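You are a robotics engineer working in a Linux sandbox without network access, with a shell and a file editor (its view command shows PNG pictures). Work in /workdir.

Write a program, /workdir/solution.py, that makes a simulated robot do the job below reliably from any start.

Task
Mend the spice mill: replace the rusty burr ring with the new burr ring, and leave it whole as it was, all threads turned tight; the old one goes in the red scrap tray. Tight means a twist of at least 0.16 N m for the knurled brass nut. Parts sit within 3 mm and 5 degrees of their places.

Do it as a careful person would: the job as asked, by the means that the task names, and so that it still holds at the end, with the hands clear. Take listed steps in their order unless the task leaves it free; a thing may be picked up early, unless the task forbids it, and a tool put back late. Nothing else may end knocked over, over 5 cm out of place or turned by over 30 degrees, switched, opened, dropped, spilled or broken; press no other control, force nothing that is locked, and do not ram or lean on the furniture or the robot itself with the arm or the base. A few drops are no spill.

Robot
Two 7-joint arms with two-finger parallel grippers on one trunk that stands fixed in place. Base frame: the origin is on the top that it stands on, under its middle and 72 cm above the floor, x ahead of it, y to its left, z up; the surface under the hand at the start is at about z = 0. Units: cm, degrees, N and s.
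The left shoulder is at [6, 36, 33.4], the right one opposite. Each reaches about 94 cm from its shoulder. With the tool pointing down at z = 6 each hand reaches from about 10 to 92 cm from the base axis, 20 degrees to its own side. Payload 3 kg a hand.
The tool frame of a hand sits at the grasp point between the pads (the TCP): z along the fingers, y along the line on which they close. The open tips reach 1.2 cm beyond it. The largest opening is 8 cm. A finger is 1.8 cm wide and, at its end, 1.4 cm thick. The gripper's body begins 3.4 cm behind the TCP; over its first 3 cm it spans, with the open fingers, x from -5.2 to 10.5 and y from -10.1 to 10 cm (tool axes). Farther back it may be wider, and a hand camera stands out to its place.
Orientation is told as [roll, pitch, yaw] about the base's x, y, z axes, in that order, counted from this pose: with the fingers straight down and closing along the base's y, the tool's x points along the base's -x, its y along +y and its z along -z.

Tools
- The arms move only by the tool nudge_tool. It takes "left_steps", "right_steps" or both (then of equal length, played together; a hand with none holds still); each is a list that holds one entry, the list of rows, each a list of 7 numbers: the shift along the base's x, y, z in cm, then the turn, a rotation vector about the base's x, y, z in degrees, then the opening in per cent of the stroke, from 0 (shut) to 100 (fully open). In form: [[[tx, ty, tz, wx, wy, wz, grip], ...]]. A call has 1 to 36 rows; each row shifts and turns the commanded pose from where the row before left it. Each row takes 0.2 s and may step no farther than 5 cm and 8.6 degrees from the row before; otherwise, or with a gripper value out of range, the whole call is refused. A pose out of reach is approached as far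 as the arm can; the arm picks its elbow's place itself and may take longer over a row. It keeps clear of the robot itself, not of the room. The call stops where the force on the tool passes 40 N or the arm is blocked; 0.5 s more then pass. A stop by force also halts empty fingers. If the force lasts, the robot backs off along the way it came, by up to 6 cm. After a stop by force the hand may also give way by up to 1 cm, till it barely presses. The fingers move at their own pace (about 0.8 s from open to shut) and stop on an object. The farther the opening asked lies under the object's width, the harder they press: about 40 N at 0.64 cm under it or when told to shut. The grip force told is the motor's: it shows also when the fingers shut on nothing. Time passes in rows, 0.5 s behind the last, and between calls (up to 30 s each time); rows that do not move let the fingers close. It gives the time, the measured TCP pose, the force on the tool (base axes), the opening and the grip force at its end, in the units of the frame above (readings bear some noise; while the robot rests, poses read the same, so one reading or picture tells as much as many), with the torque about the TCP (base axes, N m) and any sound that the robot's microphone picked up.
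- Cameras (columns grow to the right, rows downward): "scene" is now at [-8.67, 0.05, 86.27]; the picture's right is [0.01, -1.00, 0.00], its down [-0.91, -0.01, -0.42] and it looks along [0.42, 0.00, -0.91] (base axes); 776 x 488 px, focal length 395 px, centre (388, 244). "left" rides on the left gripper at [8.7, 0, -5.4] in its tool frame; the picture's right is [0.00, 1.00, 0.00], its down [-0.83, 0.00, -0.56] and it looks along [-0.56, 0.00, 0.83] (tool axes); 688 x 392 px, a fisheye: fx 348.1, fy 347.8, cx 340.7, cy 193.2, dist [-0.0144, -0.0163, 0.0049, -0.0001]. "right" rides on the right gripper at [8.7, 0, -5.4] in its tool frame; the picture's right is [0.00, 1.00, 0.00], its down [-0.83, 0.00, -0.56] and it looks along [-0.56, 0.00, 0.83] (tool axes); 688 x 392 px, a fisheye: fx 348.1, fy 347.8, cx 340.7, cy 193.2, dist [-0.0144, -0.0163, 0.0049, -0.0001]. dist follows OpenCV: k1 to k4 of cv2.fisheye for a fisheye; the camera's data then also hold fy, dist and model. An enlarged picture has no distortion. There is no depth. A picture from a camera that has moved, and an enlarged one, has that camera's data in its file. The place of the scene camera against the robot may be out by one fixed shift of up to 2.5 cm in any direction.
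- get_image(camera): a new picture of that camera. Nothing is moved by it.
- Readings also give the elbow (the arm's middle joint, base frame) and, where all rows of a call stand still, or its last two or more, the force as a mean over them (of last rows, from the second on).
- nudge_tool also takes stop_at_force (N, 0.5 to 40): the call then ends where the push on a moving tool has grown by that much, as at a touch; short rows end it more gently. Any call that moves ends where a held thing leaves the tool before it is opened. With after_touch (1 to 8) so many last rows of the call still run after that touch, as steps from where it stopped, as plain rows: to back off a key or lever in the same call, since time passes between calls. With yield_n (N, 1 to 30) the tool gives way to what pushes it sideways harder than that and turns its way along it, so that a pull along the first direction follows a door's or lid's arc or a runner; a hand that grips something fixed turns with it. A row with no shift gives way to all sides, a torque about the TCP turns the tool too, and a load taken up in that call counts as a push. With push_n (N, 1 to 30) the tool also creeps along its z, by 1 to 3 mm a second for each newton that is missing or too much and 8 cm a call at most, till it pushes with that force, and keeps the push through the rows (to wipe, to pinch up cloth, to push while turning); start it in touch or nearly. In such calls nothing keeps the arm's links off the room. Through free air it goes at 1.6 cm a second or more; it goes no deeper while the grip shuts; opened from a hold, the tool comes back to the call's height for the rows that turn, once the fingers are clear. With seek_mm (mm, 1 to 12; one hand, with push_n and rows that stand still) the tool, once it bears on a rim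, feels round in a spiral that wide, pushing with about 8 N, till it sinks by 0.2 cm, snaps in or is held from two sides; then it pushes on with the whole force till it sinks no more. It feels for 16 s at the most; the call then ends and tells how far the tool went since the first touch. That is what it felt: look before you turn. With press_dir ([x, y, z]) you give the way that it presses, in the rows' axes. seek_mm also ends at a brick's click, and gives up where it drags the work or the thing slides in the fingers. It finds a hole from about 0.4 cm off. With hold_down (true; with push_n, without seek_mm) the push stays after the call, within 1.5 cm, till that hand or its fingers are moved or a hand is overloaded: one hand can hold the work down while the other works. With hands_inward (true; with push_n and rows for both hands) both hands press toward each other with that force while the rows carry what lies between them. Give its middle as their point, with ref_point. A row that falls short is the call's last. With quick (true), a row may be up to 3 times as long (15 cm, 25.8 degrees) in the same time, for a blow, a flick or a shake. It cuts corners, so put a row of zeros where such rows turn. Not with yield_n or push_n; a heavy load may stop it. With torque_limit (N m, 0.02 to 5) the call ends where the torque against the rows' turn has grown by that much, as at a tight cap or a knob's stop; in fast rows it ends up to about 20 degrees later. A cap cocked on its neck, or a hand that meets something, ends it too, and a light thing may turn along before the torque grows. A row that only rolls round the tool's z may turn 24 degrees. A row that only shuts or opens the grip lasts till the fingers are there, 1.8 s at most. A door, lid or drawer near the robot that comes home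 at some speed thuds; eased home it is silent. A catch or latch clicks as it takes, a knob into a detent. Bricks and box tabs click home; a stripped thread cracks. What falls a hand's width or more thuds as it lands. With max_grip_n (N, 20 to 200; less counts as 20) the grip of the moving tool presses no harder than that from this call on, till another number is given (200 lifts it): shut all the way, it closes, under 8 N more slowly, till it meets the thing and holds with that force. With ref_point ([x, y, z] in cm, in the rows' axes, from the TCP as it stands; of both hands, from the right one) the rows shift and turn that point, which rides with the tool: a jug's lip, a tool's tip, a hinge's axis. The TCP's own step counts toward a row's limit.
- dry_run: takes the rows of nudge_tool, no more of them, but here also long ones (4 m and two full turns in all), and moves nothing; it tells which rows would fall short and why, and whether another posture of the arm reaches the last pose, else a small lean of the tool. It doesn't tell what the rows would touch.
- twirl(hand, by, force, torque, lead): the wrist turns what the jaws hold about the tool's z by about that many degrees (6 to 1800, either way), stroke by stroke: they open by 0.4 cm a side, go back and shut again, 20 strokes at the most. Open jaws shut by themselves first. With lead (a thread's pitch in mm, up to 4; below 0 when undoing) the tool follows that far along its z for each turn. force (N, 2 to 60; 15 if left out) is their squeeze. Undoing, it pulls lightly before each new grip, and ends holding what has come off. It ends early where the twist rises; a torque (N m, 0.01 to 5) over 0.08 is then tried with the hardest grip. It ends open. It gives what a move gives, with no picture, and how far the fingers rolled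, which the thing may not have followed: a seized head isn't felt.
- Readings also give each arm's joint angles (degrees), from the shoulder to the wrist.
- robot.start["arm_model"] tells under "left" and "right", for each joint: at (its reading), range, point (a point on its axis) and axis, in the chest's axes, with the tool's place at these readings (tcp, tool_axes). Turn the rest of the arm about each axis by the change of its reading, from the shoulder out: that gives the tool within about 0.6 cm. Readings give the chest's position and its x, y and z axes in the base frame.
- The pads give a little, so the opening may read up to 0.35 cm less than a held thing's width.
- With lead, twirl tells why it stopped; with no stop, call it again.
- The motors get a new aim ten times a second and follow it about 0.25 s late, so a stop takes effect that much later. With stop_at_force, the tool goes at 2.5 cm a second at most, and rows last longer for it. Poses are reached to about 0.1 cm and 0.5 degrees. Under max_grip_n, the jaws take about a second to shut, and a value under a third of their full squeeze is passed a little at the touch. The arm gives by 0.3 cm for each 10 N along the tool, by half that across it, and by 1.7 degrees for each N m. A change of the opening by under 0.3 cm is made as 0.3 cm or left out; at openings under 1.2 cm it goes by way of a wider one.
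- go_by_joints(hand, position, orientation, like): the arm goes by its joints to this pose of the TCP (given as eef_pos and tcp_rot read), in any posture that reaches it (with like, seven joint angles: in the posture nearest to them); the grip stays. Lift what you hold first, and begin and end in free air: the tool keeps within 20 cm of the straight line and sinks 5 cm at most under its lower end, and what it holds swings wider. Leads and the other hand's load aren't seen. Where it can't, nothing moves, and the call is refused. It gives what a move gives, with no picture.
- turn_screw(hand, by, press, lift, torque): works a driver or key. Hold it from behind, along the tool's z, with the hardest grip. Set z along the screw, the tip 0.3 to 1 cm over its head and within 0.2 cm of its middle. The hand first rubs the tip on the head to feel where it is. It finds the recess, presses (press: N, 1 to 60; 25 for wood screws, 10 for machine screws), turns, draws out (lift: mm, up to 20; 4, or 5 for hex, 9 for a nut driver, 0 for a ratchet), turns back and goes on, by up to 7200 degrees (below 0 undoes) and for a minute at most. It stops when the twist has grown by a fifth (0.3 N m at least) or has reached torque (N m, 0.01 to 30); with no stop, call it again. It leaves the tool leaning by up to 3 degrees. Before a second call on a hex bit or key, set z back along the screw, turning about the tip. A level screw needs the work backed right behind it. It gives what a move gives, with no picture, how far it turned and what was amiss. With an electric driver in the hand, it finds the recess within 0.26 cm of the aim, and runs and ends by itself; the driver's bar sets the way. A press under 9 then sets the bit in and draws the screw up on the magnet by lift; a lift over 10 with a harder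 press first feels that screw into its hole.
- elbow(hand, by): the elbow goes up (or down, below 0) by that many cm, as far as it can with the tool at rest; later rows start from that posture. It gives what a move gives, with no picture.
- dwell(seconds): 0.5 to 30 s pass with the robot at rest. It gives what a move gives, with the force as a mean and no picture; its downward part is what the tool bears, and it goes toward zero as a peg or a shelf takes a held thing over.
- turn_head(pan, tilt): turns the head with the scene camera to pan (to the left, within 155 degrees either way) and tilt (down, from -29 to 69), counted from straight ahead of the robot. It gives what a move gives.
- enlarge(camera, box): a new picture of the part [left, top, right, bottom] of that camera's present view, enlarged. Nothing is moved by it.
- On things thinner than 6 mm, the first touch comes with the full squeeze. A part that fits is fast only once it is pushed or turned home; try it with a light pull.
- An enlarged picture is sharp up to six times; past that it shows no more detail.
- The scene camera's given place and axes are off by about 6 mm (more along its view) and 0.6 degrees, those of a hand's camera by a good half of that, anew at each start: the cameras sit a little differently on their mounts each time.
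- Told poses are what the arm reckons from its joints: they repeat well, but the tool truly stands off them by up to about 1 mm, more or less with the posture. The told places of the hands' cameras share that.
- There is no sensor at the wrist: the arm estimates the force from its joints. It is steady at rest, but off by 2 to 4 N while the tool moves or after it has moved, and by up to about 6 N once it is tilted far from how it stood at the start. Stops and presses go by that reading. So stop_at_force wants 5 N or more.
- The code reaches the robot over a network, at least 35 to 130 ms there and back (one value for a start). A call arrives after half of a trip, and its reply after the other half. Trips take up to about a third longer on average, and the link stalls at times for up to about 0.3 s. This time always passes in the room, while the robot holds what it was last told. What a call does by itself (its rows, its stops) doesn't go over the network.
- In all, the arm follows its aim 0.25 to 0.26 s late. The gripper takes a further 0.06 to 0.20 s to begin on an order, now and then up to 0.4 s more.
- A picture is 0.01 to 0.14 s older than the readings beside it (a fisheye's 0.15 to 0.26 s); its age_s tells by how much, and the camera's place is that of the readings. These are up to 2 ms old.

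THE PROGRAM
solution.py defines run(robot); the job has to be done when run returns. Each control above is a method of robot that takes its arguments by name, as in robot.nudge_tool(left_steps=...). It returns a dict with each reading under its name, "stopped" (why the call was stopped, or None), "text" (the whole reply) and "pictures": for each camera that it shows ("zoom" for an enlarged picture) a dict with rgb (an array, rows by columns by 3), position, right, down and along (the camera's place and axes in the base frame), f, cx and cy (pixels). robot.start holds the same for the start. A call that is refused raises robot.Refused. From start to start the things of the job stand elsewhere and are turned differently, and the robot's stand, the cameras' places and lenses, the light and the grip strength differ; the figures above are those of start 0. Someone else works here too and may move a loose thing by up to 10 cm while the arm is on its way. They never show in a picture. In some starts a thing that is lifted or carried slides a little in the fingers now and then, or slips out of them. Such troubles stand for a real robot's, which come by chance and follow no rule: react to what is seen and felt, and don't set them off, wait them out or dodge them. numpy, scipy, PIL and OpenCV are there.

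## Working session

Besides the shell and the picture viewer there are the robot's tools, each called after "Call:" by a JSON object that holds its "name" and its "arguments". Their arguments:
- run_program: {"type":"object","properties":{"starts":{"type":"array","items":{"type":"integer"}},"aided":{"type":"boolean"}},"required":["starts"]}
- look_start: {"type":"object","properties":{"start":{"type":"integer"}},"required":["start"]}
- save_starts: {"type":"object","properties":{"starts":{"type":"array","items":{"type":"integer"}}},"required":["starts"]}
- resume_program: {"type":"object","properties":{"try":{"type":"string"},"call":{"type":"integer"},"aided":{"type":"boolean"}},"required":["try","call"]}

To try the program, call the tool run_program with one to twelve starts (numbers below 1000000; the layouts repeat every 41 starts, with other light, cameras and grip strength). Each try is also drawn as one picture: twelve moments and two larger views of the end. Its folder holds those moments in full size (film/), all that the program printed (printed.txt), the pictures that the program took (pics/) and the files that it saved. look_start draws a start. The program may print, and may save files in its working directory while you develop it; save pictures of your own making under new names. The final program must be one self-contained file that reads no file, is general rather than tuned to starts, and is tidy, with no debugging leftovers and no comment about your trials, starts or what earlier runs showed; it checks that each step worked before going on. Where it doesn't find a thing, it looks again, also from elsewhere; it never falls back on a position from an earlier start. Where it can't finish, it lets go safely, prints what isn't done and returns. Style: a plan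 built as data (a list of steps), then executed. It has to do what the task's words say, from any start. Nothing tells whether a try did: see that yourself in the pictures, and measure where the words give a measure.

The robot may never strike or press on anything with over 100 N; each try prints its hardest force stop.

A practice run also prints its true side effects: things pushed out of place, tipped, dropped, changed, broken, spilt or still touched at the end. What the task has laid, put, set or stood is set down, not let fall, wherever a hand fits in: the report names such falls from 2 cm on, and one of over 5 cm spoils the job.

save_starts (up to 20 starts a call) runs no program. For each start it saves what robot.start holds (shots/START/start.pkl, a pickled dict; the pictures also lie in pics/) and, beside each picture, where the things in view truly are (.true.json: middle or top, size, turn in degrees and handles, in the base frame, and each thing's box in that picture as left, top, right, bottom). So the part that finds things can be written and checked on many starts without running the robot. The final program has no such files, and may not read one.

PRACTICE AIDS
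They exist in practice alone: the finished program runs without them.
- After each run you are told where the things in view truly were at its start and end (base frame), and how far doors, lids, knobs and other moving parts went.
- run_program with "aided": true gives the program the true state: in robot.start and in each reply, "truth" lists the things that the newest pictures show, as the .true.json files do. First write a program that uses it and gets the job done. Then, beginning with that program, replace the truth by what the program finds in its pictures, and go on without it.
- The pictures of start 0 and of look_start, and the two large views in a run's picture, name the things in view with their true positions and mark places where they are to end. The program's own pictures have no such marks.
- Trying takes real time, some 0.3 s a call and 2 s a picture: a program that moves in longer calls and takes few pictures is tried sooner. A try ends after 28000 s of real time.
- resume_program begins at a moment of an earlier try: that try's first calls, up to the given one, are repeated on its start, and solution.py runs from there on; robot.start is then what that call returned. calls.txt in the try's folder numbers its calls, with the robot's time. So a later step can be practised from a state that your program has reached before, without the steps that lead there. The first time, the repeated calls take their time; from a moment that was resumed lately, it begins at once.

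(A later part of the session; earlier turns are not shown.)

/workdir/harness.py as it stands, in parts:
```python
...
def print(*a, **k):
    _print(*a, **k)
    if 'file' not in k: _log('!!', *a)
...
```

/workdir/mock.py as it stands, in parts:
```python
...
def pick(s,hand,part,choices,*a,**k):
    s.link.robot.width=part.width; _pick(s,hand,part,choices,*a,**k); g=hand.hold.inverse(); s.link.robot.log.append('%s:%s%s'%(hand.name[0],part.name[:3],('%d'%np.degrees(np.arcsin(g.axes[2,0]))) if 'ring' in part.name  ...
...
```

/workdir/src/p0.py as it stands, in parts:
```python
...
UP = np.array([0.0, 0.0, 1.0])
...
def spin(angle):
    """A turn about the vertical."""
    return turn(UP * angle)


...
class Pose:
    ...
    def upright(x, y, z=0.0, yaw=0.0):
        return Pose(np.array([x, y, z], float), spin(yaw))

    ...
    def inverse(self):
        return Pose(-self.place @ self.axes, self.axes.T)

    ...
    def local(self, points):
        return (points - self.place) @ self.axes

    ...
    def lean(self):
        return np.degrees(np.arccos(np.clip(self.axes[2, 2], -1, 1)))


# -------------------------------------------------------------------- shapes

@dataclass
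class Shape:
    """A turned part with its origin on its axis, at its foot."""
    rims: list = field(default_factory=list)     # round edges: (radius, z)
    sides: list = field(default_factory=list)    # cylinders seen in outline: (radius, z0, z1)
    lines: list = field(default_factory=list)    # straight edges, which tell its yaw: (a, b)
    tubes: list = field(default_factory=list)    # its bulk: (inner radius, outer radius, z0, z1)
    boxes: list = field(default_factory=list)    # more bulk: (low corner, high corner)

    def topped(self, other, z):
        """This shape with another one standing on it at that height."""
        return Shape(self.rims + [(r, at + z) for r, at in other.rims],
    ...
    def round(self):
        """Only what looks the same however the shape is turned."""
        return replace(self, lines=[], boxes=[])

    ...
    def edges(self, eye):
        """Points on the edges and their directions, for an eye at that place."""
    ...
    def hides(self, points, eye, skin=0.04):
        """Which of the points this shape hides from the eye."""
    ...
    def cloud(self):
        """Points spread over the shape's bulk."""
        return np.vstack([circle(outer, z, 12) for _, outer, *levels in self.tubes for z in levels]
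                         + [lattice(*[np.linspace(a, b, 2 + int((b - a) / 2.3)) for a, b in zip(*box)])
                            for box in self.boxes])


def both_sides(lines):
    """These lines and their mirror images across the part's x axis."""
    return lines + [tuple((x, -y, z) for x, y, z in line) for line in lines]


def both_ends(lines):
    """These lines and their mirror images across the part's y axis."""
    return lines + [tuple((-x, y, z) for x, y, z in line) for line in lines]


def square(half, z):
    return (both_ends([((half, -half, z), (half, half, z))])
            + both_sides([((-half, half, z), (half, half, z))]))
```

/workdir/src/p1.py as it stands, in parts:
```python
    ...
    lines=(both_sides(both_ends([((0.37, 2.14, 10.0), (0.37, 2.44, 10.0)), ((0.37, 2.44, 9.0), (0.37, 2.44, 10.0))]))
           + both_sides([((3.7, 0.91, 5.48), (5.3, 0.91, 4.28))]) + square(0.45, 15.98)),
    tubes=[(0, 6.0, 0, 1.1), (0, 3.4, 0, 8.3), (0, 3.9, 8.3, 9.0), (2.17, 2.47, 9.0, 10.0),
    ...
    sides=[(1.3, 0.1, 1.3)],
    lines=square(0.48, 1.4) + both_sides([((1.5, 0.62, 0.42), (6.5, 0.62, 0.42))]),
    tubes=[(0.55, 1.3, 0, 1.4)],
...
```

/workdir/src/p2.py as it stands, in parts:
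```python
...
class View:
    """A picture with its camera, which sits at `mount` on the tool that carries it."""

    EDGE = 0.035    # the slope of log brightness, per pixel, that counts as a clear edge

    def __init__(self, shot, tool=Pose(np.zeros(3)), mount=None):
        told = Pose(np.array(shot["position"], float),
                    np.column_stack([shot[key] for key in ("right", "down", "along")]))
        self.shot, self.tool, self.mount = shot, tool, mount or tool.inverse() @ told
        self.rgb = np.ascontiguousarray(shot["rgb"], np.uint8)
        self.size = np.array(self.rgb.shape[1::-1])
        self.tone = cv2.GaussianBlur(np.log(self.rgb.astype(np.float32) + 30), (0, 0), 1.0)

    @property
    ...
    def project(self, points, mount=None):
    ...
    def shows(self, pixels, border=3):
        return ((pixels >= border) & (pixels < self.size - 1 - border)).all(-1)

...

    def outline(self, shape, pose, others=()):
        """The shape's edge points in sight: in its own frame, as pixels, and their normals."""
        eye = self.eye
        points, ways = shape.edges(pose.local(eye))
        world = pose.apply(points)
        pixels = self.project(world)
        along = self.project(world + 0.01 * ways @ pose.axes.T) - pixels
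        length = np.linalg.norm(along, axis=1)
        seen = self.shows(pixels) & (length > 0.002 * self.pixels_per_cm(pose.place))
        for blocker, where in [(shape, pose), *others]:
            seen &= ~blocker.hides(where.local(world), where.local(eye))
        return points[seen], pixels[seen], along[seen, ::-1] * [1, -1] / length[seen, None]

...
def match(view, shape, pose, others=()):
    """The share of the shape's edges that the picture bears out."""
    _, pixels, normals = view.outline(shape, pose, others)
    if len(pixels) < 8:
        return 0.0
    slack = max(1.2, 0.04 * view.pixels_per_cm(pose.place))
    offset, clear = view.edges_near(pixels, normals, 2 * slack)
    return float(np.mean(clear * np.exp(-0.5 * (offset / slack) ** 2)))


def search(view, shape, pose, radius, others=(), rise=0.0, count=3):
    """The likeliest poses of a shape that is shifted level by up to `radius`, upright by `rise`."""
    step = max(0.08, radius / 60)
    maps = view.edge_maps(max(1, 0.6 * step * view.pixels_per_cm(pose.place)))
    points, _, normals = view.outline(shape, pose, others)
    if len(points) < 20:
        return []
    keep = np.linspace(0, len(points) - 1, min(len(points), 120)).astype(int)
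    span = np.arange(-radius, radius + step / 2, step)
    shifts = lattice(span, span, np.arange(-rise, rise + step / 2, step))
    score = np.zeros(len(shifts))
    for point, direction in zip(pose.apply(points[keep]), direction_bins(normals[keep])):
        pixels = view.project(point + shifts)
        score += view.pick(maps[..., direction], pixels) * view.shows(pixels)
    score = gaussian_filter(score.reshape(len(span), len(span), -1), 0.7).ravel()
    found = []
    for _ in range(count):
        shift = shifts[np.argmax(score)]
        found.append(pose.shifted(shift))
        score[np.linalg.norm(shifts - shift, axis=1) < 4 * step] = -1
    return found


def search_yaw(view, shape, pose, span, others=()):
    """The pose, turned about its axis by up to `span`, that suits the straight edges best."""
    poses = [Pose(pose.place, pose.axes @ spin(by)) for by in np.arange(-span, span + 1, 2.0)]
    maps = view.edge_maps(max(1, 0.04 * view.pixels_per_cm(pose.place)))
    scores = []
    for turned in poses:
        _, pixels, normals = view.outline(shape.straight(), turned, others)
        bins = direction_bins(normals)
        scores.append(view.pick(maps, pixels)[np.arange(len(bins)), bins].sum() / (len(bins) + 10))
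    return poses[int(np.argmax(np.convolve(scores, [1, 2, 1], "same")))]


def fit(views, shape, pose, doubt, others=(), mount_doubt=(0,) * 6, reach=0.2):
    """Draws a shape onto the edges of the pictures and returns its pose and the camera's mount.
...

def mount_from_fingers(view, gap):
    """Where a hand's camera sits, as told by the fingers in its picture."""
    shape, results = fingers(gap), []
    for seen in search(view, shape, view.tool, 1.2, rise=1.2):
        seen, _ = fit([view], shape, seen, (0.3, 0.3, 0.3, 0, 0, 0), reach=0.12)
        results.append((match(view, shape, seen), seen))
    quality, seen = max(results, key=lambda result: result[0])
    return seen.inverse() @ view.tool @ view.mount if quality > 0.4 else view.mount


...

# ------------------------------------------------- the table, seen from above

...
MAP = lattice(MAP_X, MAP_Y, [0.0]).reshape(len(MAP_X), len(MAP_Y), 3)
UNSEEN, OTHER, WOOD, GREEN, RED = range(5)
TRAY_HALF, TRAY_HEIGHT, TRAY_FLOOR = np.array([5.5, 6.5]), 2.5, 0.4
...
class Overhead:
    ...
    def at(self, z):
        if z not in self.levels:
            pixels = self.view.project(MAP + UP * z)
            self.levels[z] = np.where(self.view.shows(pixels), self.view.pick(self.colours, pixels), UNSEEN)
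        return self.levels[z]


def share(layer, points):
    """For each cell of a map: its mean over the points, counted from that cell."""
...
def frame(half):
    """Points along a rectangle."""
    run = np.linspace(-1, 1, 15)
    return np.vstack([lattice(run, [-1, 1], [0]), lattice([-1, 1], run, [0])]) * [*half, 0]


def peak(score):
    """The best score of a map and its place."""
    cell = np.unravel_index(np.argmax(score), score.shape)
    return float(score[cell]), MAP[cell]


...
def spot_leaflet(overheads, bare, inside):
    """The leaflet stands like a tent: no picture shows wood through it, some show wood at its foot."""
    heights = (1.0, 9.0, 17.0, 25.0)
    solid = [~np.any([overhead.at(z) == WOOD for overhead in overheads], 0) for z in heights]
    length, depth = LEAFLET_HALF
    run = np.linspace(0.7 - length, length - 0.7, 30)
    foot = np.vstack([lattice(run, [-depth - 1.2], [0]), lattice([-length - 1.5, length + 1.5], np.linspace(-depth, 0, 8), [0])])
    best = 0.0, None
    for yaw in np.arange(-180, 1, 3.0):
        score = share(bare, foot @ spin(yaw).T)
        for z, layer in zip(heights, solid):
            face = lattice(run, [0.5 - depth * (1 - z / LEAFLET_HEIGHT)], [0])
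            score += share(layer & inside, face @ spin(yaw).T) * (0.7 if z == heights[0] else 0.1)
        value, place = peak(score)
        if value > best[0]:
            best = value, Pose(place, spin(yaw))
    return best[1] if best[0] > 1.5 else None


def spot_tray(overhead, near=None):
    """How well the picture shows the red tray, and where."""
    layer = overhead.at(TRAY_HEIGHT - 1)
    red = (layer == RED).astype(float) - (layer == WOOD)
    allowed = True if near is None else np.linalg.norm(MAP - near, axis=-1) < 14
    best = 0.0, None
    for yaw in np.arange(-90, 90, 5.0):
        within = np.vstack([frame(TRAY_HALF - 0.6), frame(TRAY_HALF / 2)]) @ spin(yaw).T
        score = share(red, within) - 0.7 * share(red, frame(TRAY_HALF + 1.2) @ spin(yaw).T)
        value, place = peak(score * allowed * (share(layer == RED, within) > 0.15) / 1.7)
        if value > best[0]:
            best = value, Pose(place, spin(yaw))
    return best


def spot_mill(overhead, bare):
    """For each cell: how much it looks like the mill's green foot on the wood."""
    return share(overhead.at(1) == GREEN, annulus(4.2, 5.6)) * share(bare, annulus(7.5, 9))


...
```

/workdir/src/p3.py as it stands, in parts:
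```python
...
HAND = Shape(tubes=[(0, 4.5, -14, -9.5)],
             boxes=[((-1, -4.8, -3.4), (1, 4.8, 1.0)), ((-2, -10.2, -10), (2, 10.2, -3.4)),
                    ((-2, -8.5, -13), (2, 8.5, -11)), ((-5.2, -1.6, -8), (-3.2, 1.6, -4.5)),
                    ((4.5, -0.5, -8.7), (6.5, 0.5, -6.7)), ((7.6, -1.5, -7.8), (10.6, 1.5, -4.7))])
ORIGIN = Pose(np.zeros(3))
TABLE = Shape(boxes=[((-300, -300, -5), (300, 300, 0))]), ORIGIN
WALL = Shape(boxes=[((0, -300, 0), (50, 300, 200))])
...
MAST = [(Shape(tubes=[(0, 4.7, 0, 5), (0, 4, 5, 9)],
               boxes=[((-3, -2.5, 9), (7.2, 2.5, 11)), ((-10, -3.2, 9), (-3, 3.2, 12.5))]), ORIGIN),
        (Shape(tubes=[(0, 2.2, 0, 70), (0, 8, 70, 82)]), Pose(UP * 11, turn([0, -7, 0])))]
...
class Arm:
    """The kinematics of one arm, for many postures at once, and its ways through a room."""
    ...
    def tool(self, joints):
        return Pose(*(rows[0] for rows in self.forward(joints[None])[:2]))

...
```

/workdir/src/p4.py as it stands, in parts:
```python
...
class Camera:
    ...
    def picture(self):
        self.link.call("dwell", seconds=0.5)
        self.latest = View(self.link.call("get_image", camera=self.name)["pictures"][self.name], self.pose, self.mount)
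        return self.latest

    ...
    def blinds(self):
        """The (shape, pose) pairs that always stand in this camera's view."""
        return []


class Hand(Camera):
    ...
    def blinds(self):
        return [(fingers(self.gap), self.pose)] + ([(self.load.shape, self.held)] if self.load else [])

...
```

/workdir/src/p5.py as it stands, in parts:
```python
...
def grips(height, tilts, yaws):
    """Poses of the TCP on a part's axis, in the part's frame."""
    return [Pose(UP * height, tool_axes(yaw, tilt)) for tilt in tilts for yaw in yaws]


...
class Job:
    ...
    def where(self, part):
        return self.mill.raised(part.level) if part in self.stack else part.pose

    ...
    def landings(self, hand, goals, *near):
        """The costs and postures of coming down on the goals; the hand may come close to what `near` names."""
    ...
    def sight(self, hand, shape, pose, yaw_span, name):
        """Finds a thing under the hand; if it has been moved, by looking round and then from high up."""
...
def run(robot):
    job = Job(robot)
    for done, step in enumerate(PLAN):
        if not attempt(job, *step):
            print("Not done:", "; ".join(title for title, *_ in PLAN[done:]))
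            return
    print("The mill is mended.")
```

View /workdir/pics/a.png

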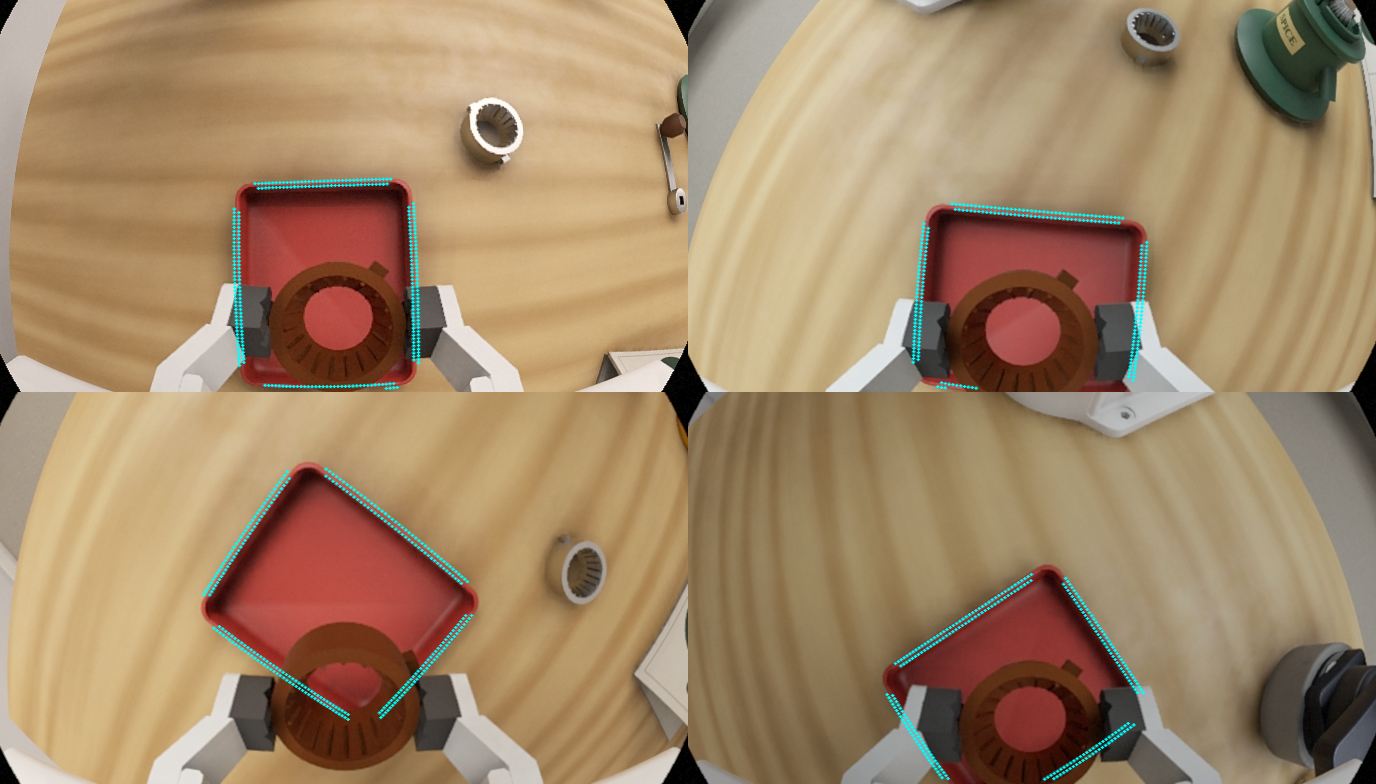

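```bash
cd /workdir && grep -h 'seek' runs/01*/log.txt runs/01*/printed.txt 2>/dev/null | sed -E 's/ +/ /g' | cut -c1-520 | tail -6; echo; grep -h 'twirl' runs/019_*/log.txt | sed -E 's/ +/ /g' | cut -c1-240
```

```text
 #210 t469 nudge r {'push_n': 8, 'seek_mm': 3} [23.96, 15.93, 16.16] [-0.2, -0.1, -153.3] F [0.0, -0.7, 0.8] gap 2.52 right joints allow a turn about the tool's z of: [280.0, -80.0] | the right tool went since the first touch: [0.0, -0.09, -1.06] | stopped in row 3 (right hand): it sank and bears again, or is held from two sides; the commanded pose is now the measured one
 #237 t508 nudge r {'push_n': 8, 'seek_mm': 3} [23.99, 15.95, 18.24] [0.0, -0.1, -123.6] F [-0.7, -1.1, 0.4] gap 2.55 right joints allow a turn about the tool's z of: [290.0, -50.0] | the right tool went since the first touch: [-0.19, -0.21, -0.45] | stopped in row 3 (right hand): it sank and bears again, or is held from two sides; the commanded pose is now the measured one
 #235 t552 nudge l {'push_n': 8, 'seek_mm': 3} [29.12, -22.13, 16.21] [-0.5, -0.3, -0.2] F [3.3, -1.0, 0.0] gap 2.38 left joints allow a turn about the tool's z of: [310.0, -50.0] | the left tool went since the first touch: [-0.02, 0.08, 0.0] | stopped in row 3 (left hand): it sank and bears again, or is held from two sides; the commanded pose is now the measured one

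 #49 t135 twirl r {'by': -1080} [24.05, 16.0, 17.84] [0.0, -0.1, -93.2] F [-0.6, 0.6, -0.1] gap 4.17 fingers rolled: -930.0 | strokes: 6
 #50 t207 twirl r {'by': -1080} [24.02, 16.07, 18.02] [0.5, 0.3, -62.8] F [1.1, -0.5, -1.1] gap 4.07 fingers rolled: -930.0 | strokes: 6
 #51 t238 twirl r {'by': -1080} [24.02, 15.99, 18.58] [0.2, 0.5, -62.8] F [0.8, -0.3, -1.1] gap 2.57 fingers rolled: -360.0 | strokes: 3 | stopped: it has come off its thread and is still held
 #238 t571 twirl r {'by': 1080} [24.05, 15.97, 17.93] [0.3, 0.1, 55.7] F [-0.3, 0.3, 0.6] gap 4.07 fingers rolled: 1080.0 | strokes: 7
 #239 t634 twirl r {'by': 1080} [24.07, 15.99, 17.68] [0.6, 0.0, -24.5] F [0.2, -0.6, -1.0] gap 4.07 fingers rolled: 980.0 | strokes: 6
 #240 t659 twirl r {'by': 1080} [24.05, 15.97, 17.68] [-0.1, -0.6, 72.0] F [0.4, -0.3, -0.9] gap 4.0 fingers rolled: 126.0 | strokes: 3 | stopped: the twist at the wrist rose to the torque asked for
 #67 t160 twirl l {'by': -1080} [36.72, -33.24, 17.98] [0.1, 0.0, 38.3] F [1.5, 0.0, 0.5] gap 4.14 fingers rolled: -940.0 | strokes: 6
 #68 t233 twirl l {'by': -1080} [36.75, -33.19, 18.26] [-0.4, 0.4, 38.4] F [2.1, -0.1, 0.2] gap 4.07 fingers rolled: -900.0 | strokes: 6
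 #69 t301 twirl l {'by': -1080} [36.7, -33.19, 18.96] [-1.1, -0.3, 38.2] F [1.6, 0.1, 0.0] gap 2.74 fingers rolled: -721.0 | strokes: 7 | stopped: it has come off its thread and is still held
 #324 t784 twirl l {'by': 1080} [36.73, -33.21, 17.82] [0.4, 0.4, 177.6] F [2.3, -1.3, -1.3] gap 4.25 fingers rolled: 1080.0 | strokes: 7
 #325 t848 twirl l {'by': 1080} [36.77, -33.17, 17.53] [0.0, 1.1, 87.4] F [2.5, 1.8, -2.1] gap 4.07 fingers rolled: 990.0 | strokes: 7
 #326 t872 twirl l {'by': 1080} [36.77, -33.2, 17.49] [0.6, 0.2, 176.7] F [2.4, 0.2, 0.8] gap 4.0 fingers rolled: 126.0 | strokes: 3 | stopped: the twist at the wrist rose to the torque asked for
 #49 t135 twirl l {'by': -1080} [29.03, -22.18, 17.9] [-0.4, 0.3, 6.6] F [1.1, 0.2, 0.3] gap 4.17 fingers rolled: -960.0 | strokes: 6
 #50 t198 twirl l {'by': -1080} [29.06, -22.18, 18.05] [-0.1, -0.2, 26.8] F [2.0, 1.5, 1.0] gap 4.07 fingers rolled: -740.0 | strokes: 5
 #51 t256 twirl l {'by': -1080} [29.0, -22.2, 18.79] [0.5, -0.2, 27.4] F [0.4, -1.8, 0.0] gap 2.57 fingers rolled: -720.0 | strokes: 5 | stopped: it has come off its thread and is still held
 #49 t127 twirl r {'by': -1080} [22.31, 17.89, 17.71] [0.2, 0.2, -90.1] F [-0.2, 1.6, 0.1] gap 4.27 fingers rolled: -840.0 | strokes: 6
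 #50 t200 twirl r {'by': -1080} [22.29, 17.89, 17.93] [-0.1, 0.2, -59.3] F [0.7, 0.9, 0.0] gap 4.27 fingers rolled: -930.0 | strokes: 6
 #51 t244 twirl r {'by': -1080} [22.27, 17.84, 18.55] [0.3, 0.1, -59.1] F [0.4, 1.9, -2.3] gap 2.74 fingers rolled: -540.0 | strokes: 4 | stopped: it has come off its thread and is still held
```

```bash
cd /workdir && cp -r src src_v1 && python - <<'EOF'
import re
def sub(f,a,b,n=1):
    s=open(f).read(); assert s.count(a)>=1,(f,a); open(f,'w').write(s.replace(a,b) if n==0 else s.replace(a,b,n))
p0,p1,p2,p3,p4=[f'src/p{i}.py' for i in range(5)]
# ---- p0
sub(p0,'''        return np.degrees(np.arccos(np.clip(self.axes[2, 2], -1, 1)))

''','''        return np.degrees(np.arccos(np.clip(self.axes[2, 2], -1, 1)))


ORIGIN = Pose(np.zeros(3))


def apart(a, b):
    """The level distance between two poses."""
    return np.hypot(*(a.place - b.place)[:2])


def best_of(results):
    """The (score, pose) pair with the highest score."""
    return max(results, key=lambda result: result[0], default=(0.0, None))

''')
sub(p0,'''                            for box in self.boxes])

''','''                            for box in self.boxes])

    def ball(self):
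        """The middle, on the axis, and the radius of a ball that holds the shape."""
        points = self.cloud()
        middle = UP * points[:, 2].max() / 2
        return middle, np.linalg.norm(points - middle, axis=1).max()

''')
sub(p0,'''def square(half, z):
    return (both_ends([((half, -half, z), (half, half, z))])
            + both_sides([((-half, half, z), (half, half, z))]))''','''def rectangle(x, y, z):
    return both_ends([((x, -y, z), (x, y, z))]) + both_sides([((-x, y, z), (x, y, z))])''')
sub(p1,'square(0.45, 15.98)','rectangle(0.45, 0.45, 15.98)'); sub(p1,'square(0.48, 1.4)','rectangle(0.48, 0.48, 1.4)')
# ---- p2
sub(p2,'''    """A picture with its camera, which sits at `mount` on the tool that carries it."""
''','''    """A picture with its camera, which sits at `mount` on the tool that carries it.

    `blinds` are the (shape, pose) pairs that ride on the tool and stand in the picture.
    """
''')
sub(p2,'tool=Pose(np.zeros(3)), mount=None):','tool=ORIGIN, mount=None, blinds=()):')
sub(p2,'''        self.shot, self.tool, self.mount = shot, tool, mount or tool.inverse() @ told
''','''        self.shot, self.tool, self.mount, self.blinds = shot, tool, mount or tool.inverse() @ told, blinds
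''')
sub(p2,'''    def outline(self, shape, pose, others=()):
        """The shape's edge points in sight: in its own frame, as pixels, and their normals."""
        eye = self.eye
        points, ways = shape.edges(pose.local(eye))
''','''    def hidden(self, points, things):
        """Which of the points lie behind one of the (shape, pose) pairs."""
        hidden = np.zeros(len(points), bool)
        for shape, pose in things:
            hidden |= shape.hides(pose.local(points), pose.local(self.eye))
        return hidden

    def outline(self, shape, pose, others=()):
        """The shape's edge points in sight: in its own frame, as pixels, and their normals."""
        points, ways = shape.edges(pose.local(self.eye))
''')
sub(p2,'''        for blocker, where in [(shape, pose), *others]:
            seen &= ~blocker.hides(where.local(world), where.local(eye))
''','''        seen &= ~self.hidden(world, [(shape, pose), *others, *(blind for blind in self.blinds if blind[0] is not shape)])
''')
sub(p2,'''    """The share of the shape's edges that the picture bears out."""
    _, pixels, normals = view.outline(shape, pose, others)
    if len(pixels) < 8:
        return 0.0
''','''    """The share of the shape's edges that the picture bears out; little, if little of it is in sight."""
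    _, pixels, normals = view.outline(shape, pose, others)
    if len(pixels) < 8:
        return 0.0
    least = len(shape.edges(pose.local(view.eye))[0]) / 4
''')
sub(p2,'float(np.mean(clear * np.exp(-0.5 * (offset / slack) ** 2)))','float(np.sum(clear * np.exp(-0.5 * (offset / slack) ** 2)) / max(len(pixels), least))')
sub(p2,'def search(view, shape, pose, radius, others=(), rise=0.0, count=3):','def search(view, shape, pose, radius, rise=0.0):')
sub(p2,'''    points, _, normals = view.outline(shape, pose, others)
    if len(points) < 20:
        return []''','''    points, _, normals = view.outline(shape, pose)
    if len(points) < 20:
        return []''')
sub(p2,'    for _ in range(count):\n        shift','    for _ in range(3 + int(radius / 3)):\n        shift')
sub(p2,'''    poses = [Pose(pose.place, pose.axes @ spin(by)) for by in np.arange(-span, span + 1, 2.0)]
''','''    turns = np.arange(-span, span + 1, 2.0)
    poses = [Pose(pose.place, pose.axes @ spin(by)) for by in turns]
''')
sub(p2,'''    return poses[int(np.argmax(np.convolve(scores, [1, 2, 1], "same")))]''','''    return poses[int(np.argmax(np.convolve(scores, [1, 2, 1], "same") * np.where(np.abs(turns) < 9, 1.1, 1)))]''')
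s=open(p2).read()
a=s.index('def mount_from_fingers'); b=s.index('# ------------------------------------------------- the table')
s=s[:a]+'''def mount_from_fingers(view):
    """Where a hand's camera sits, as told by the fingers in its picture."""
    shape = view.blinds[0][0]
    poses = [fit([view], shape, pose, (0.3, 0.3, 0.3, 0, 0, 0), reach=0.12)[0]
             for pose in search(view, shape, view.tool, 1.2, rise=1.2)]
    quality, seen = best_of((match(view, shape, pose), pose) for pose in poses)
    return seen.inverse() @ view.tool @ view.mount if quality > 0.4 else view.mount


def locate(view, shape, guess, radius, yaw_span=0, others=(), taken=(), rise=0.0):
    """How well the picture shows an upright shape near the guess, and its pose.

    `others` may hide it; it is not looked for at the poses in `taken`.
    """
    plain = shape.round()
    poses = [fit([view], plain, pose, (0.3, 0.3, 0.1 + rise / 4, 0, 0, 0), others, reach=0.25)[0]
             for pose in search(view, plain, guess, radius, rise) if all(apart(pose, other) > 2 for other in taken)]
    quality, pose = best_of((match(view, plain, pose, others), pose) for pose in poses)
    if yaw_span and quality:
        pose = search_yaw(view, shape, pose, yaw_span, others)
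        pose, _ = fit([view], shape, pose, (0.2, 0.2, 0.1, 0, 0, 3), others, reach=0.12)
    return quality, pose


'''+s[b:]
s=s.replace('''            pixels = self.view.project(MAP + UP * z)
            self.levels[z] = np.where(self.view.shows(pixels), self.view.pick(self.colours, pixels), UNSEEN)
''','''            view, points = self.view, MAP + UP * z
            pixels = view.project(points)
            seen = view.shows(pixels)
            seen[seen] = ~view.hidden(points[seen], view.blinds)
            self.levels[z] = np.where(seen, view.pick(self.colours, pixels), UNSEEN)
''')
a=s.index('def spot_tray'); b=s.index('def spot_mill')
s=s[:a]+'''def spot_tray(overhead):
    """How well the picture shows the red tray, and its pose."""
    layer, results = overhead.at(TRAY_HEIGHT - 0.5), []
    red = (layer == RED).astype(float) - (layer == WOOD)
    for yaw in np.arange(-90, 90, 5.0):
        within = np.vstack([frame(TRAY_HALF - 0.6), frame(TRAY_HALF / 2)]) @ spin(yaw).T
        score = share(red, within) - 0.7 * share(red, frame(TRAY_HALF + 1.2) @ spin(yaw).T)
        value, place = peak(score * (share(layer == RED, within) > 0.15) / 1.7)
        results.append((value, Pose(place, spin(yaw))))
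    return best_of(results)


'''+s[b:]
s=s.replace('''    best = 0.0, None
    for yaw in np.arange(-180, 1, 3.0):''','''    results = []
    for yaw in np.arange(-180, 1, 3.0):''').replace('''        if value > best[0]:
            best = value, Pose(place, spin(yaw))
    return best[1] if best[0] > 1.5 else None''','''        results.append((value, Pose(place, spin(yaw))))
    value, pose = best_of(results)
    return pose if value > 1.5 else None''')
open(p2,'w').write(s)
sub(p3,'ORIGIN = Pose(np.zeros(3))\n','')
EOF
cat > t25.py <<'EOF'
exec(open('dev.py').read())
import cProfile,pstats
d=pickle.load(open('shots/0/start.pkl','rb')); A=Arm(d,'left'); print(A.low,A.high)
goals=[Pose.upright(30,0)@g for g in grips(2.4,[0,45],range(0,360,15))]
cProfile.run('A.landings(goals,MAST,[TABLE],HAND.cloud())','/tmp/p'); pstats.Stats('/tmp/p').sort_stats('tottime').print_stats(8)
EOF
OMP_NUM_THREADS=1 python t25.py | cut -c1-150 | grep -v '^$'; python -c "import scipy,numpy;print(scipy.__version__,numpy.__version__)"
```

```text
[-164.  -99. -164.    6. -164.  -33. -209.] [164.  99. 164. 174. 164. 179. 119.]
Sat Dec 26 23:56:57 2026    /tmp/p
         19829 function calls in 0.557 seconds
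   Ordered by: internal time
   List reduced from 157 to 8 due to restriction <8>
   ncalls  tottime  percall  cumtime  percall filename:lineno(function)
        2    0.129    0.064    0.521    0.261 /workdir/src/p3.py:64(solve)
       59    0.114    0.002    0.162    0.003 /workdir/src/p3.py:50(forward)
      413    0.035    0.000    0.035    0.000 /workdir/src/p0.py:27(turn)
      347    0.014    0.000    0.014    0.000 {method 'reduce' of 'numpy.ufunc' objects}
1.16.1 2.3.5
```

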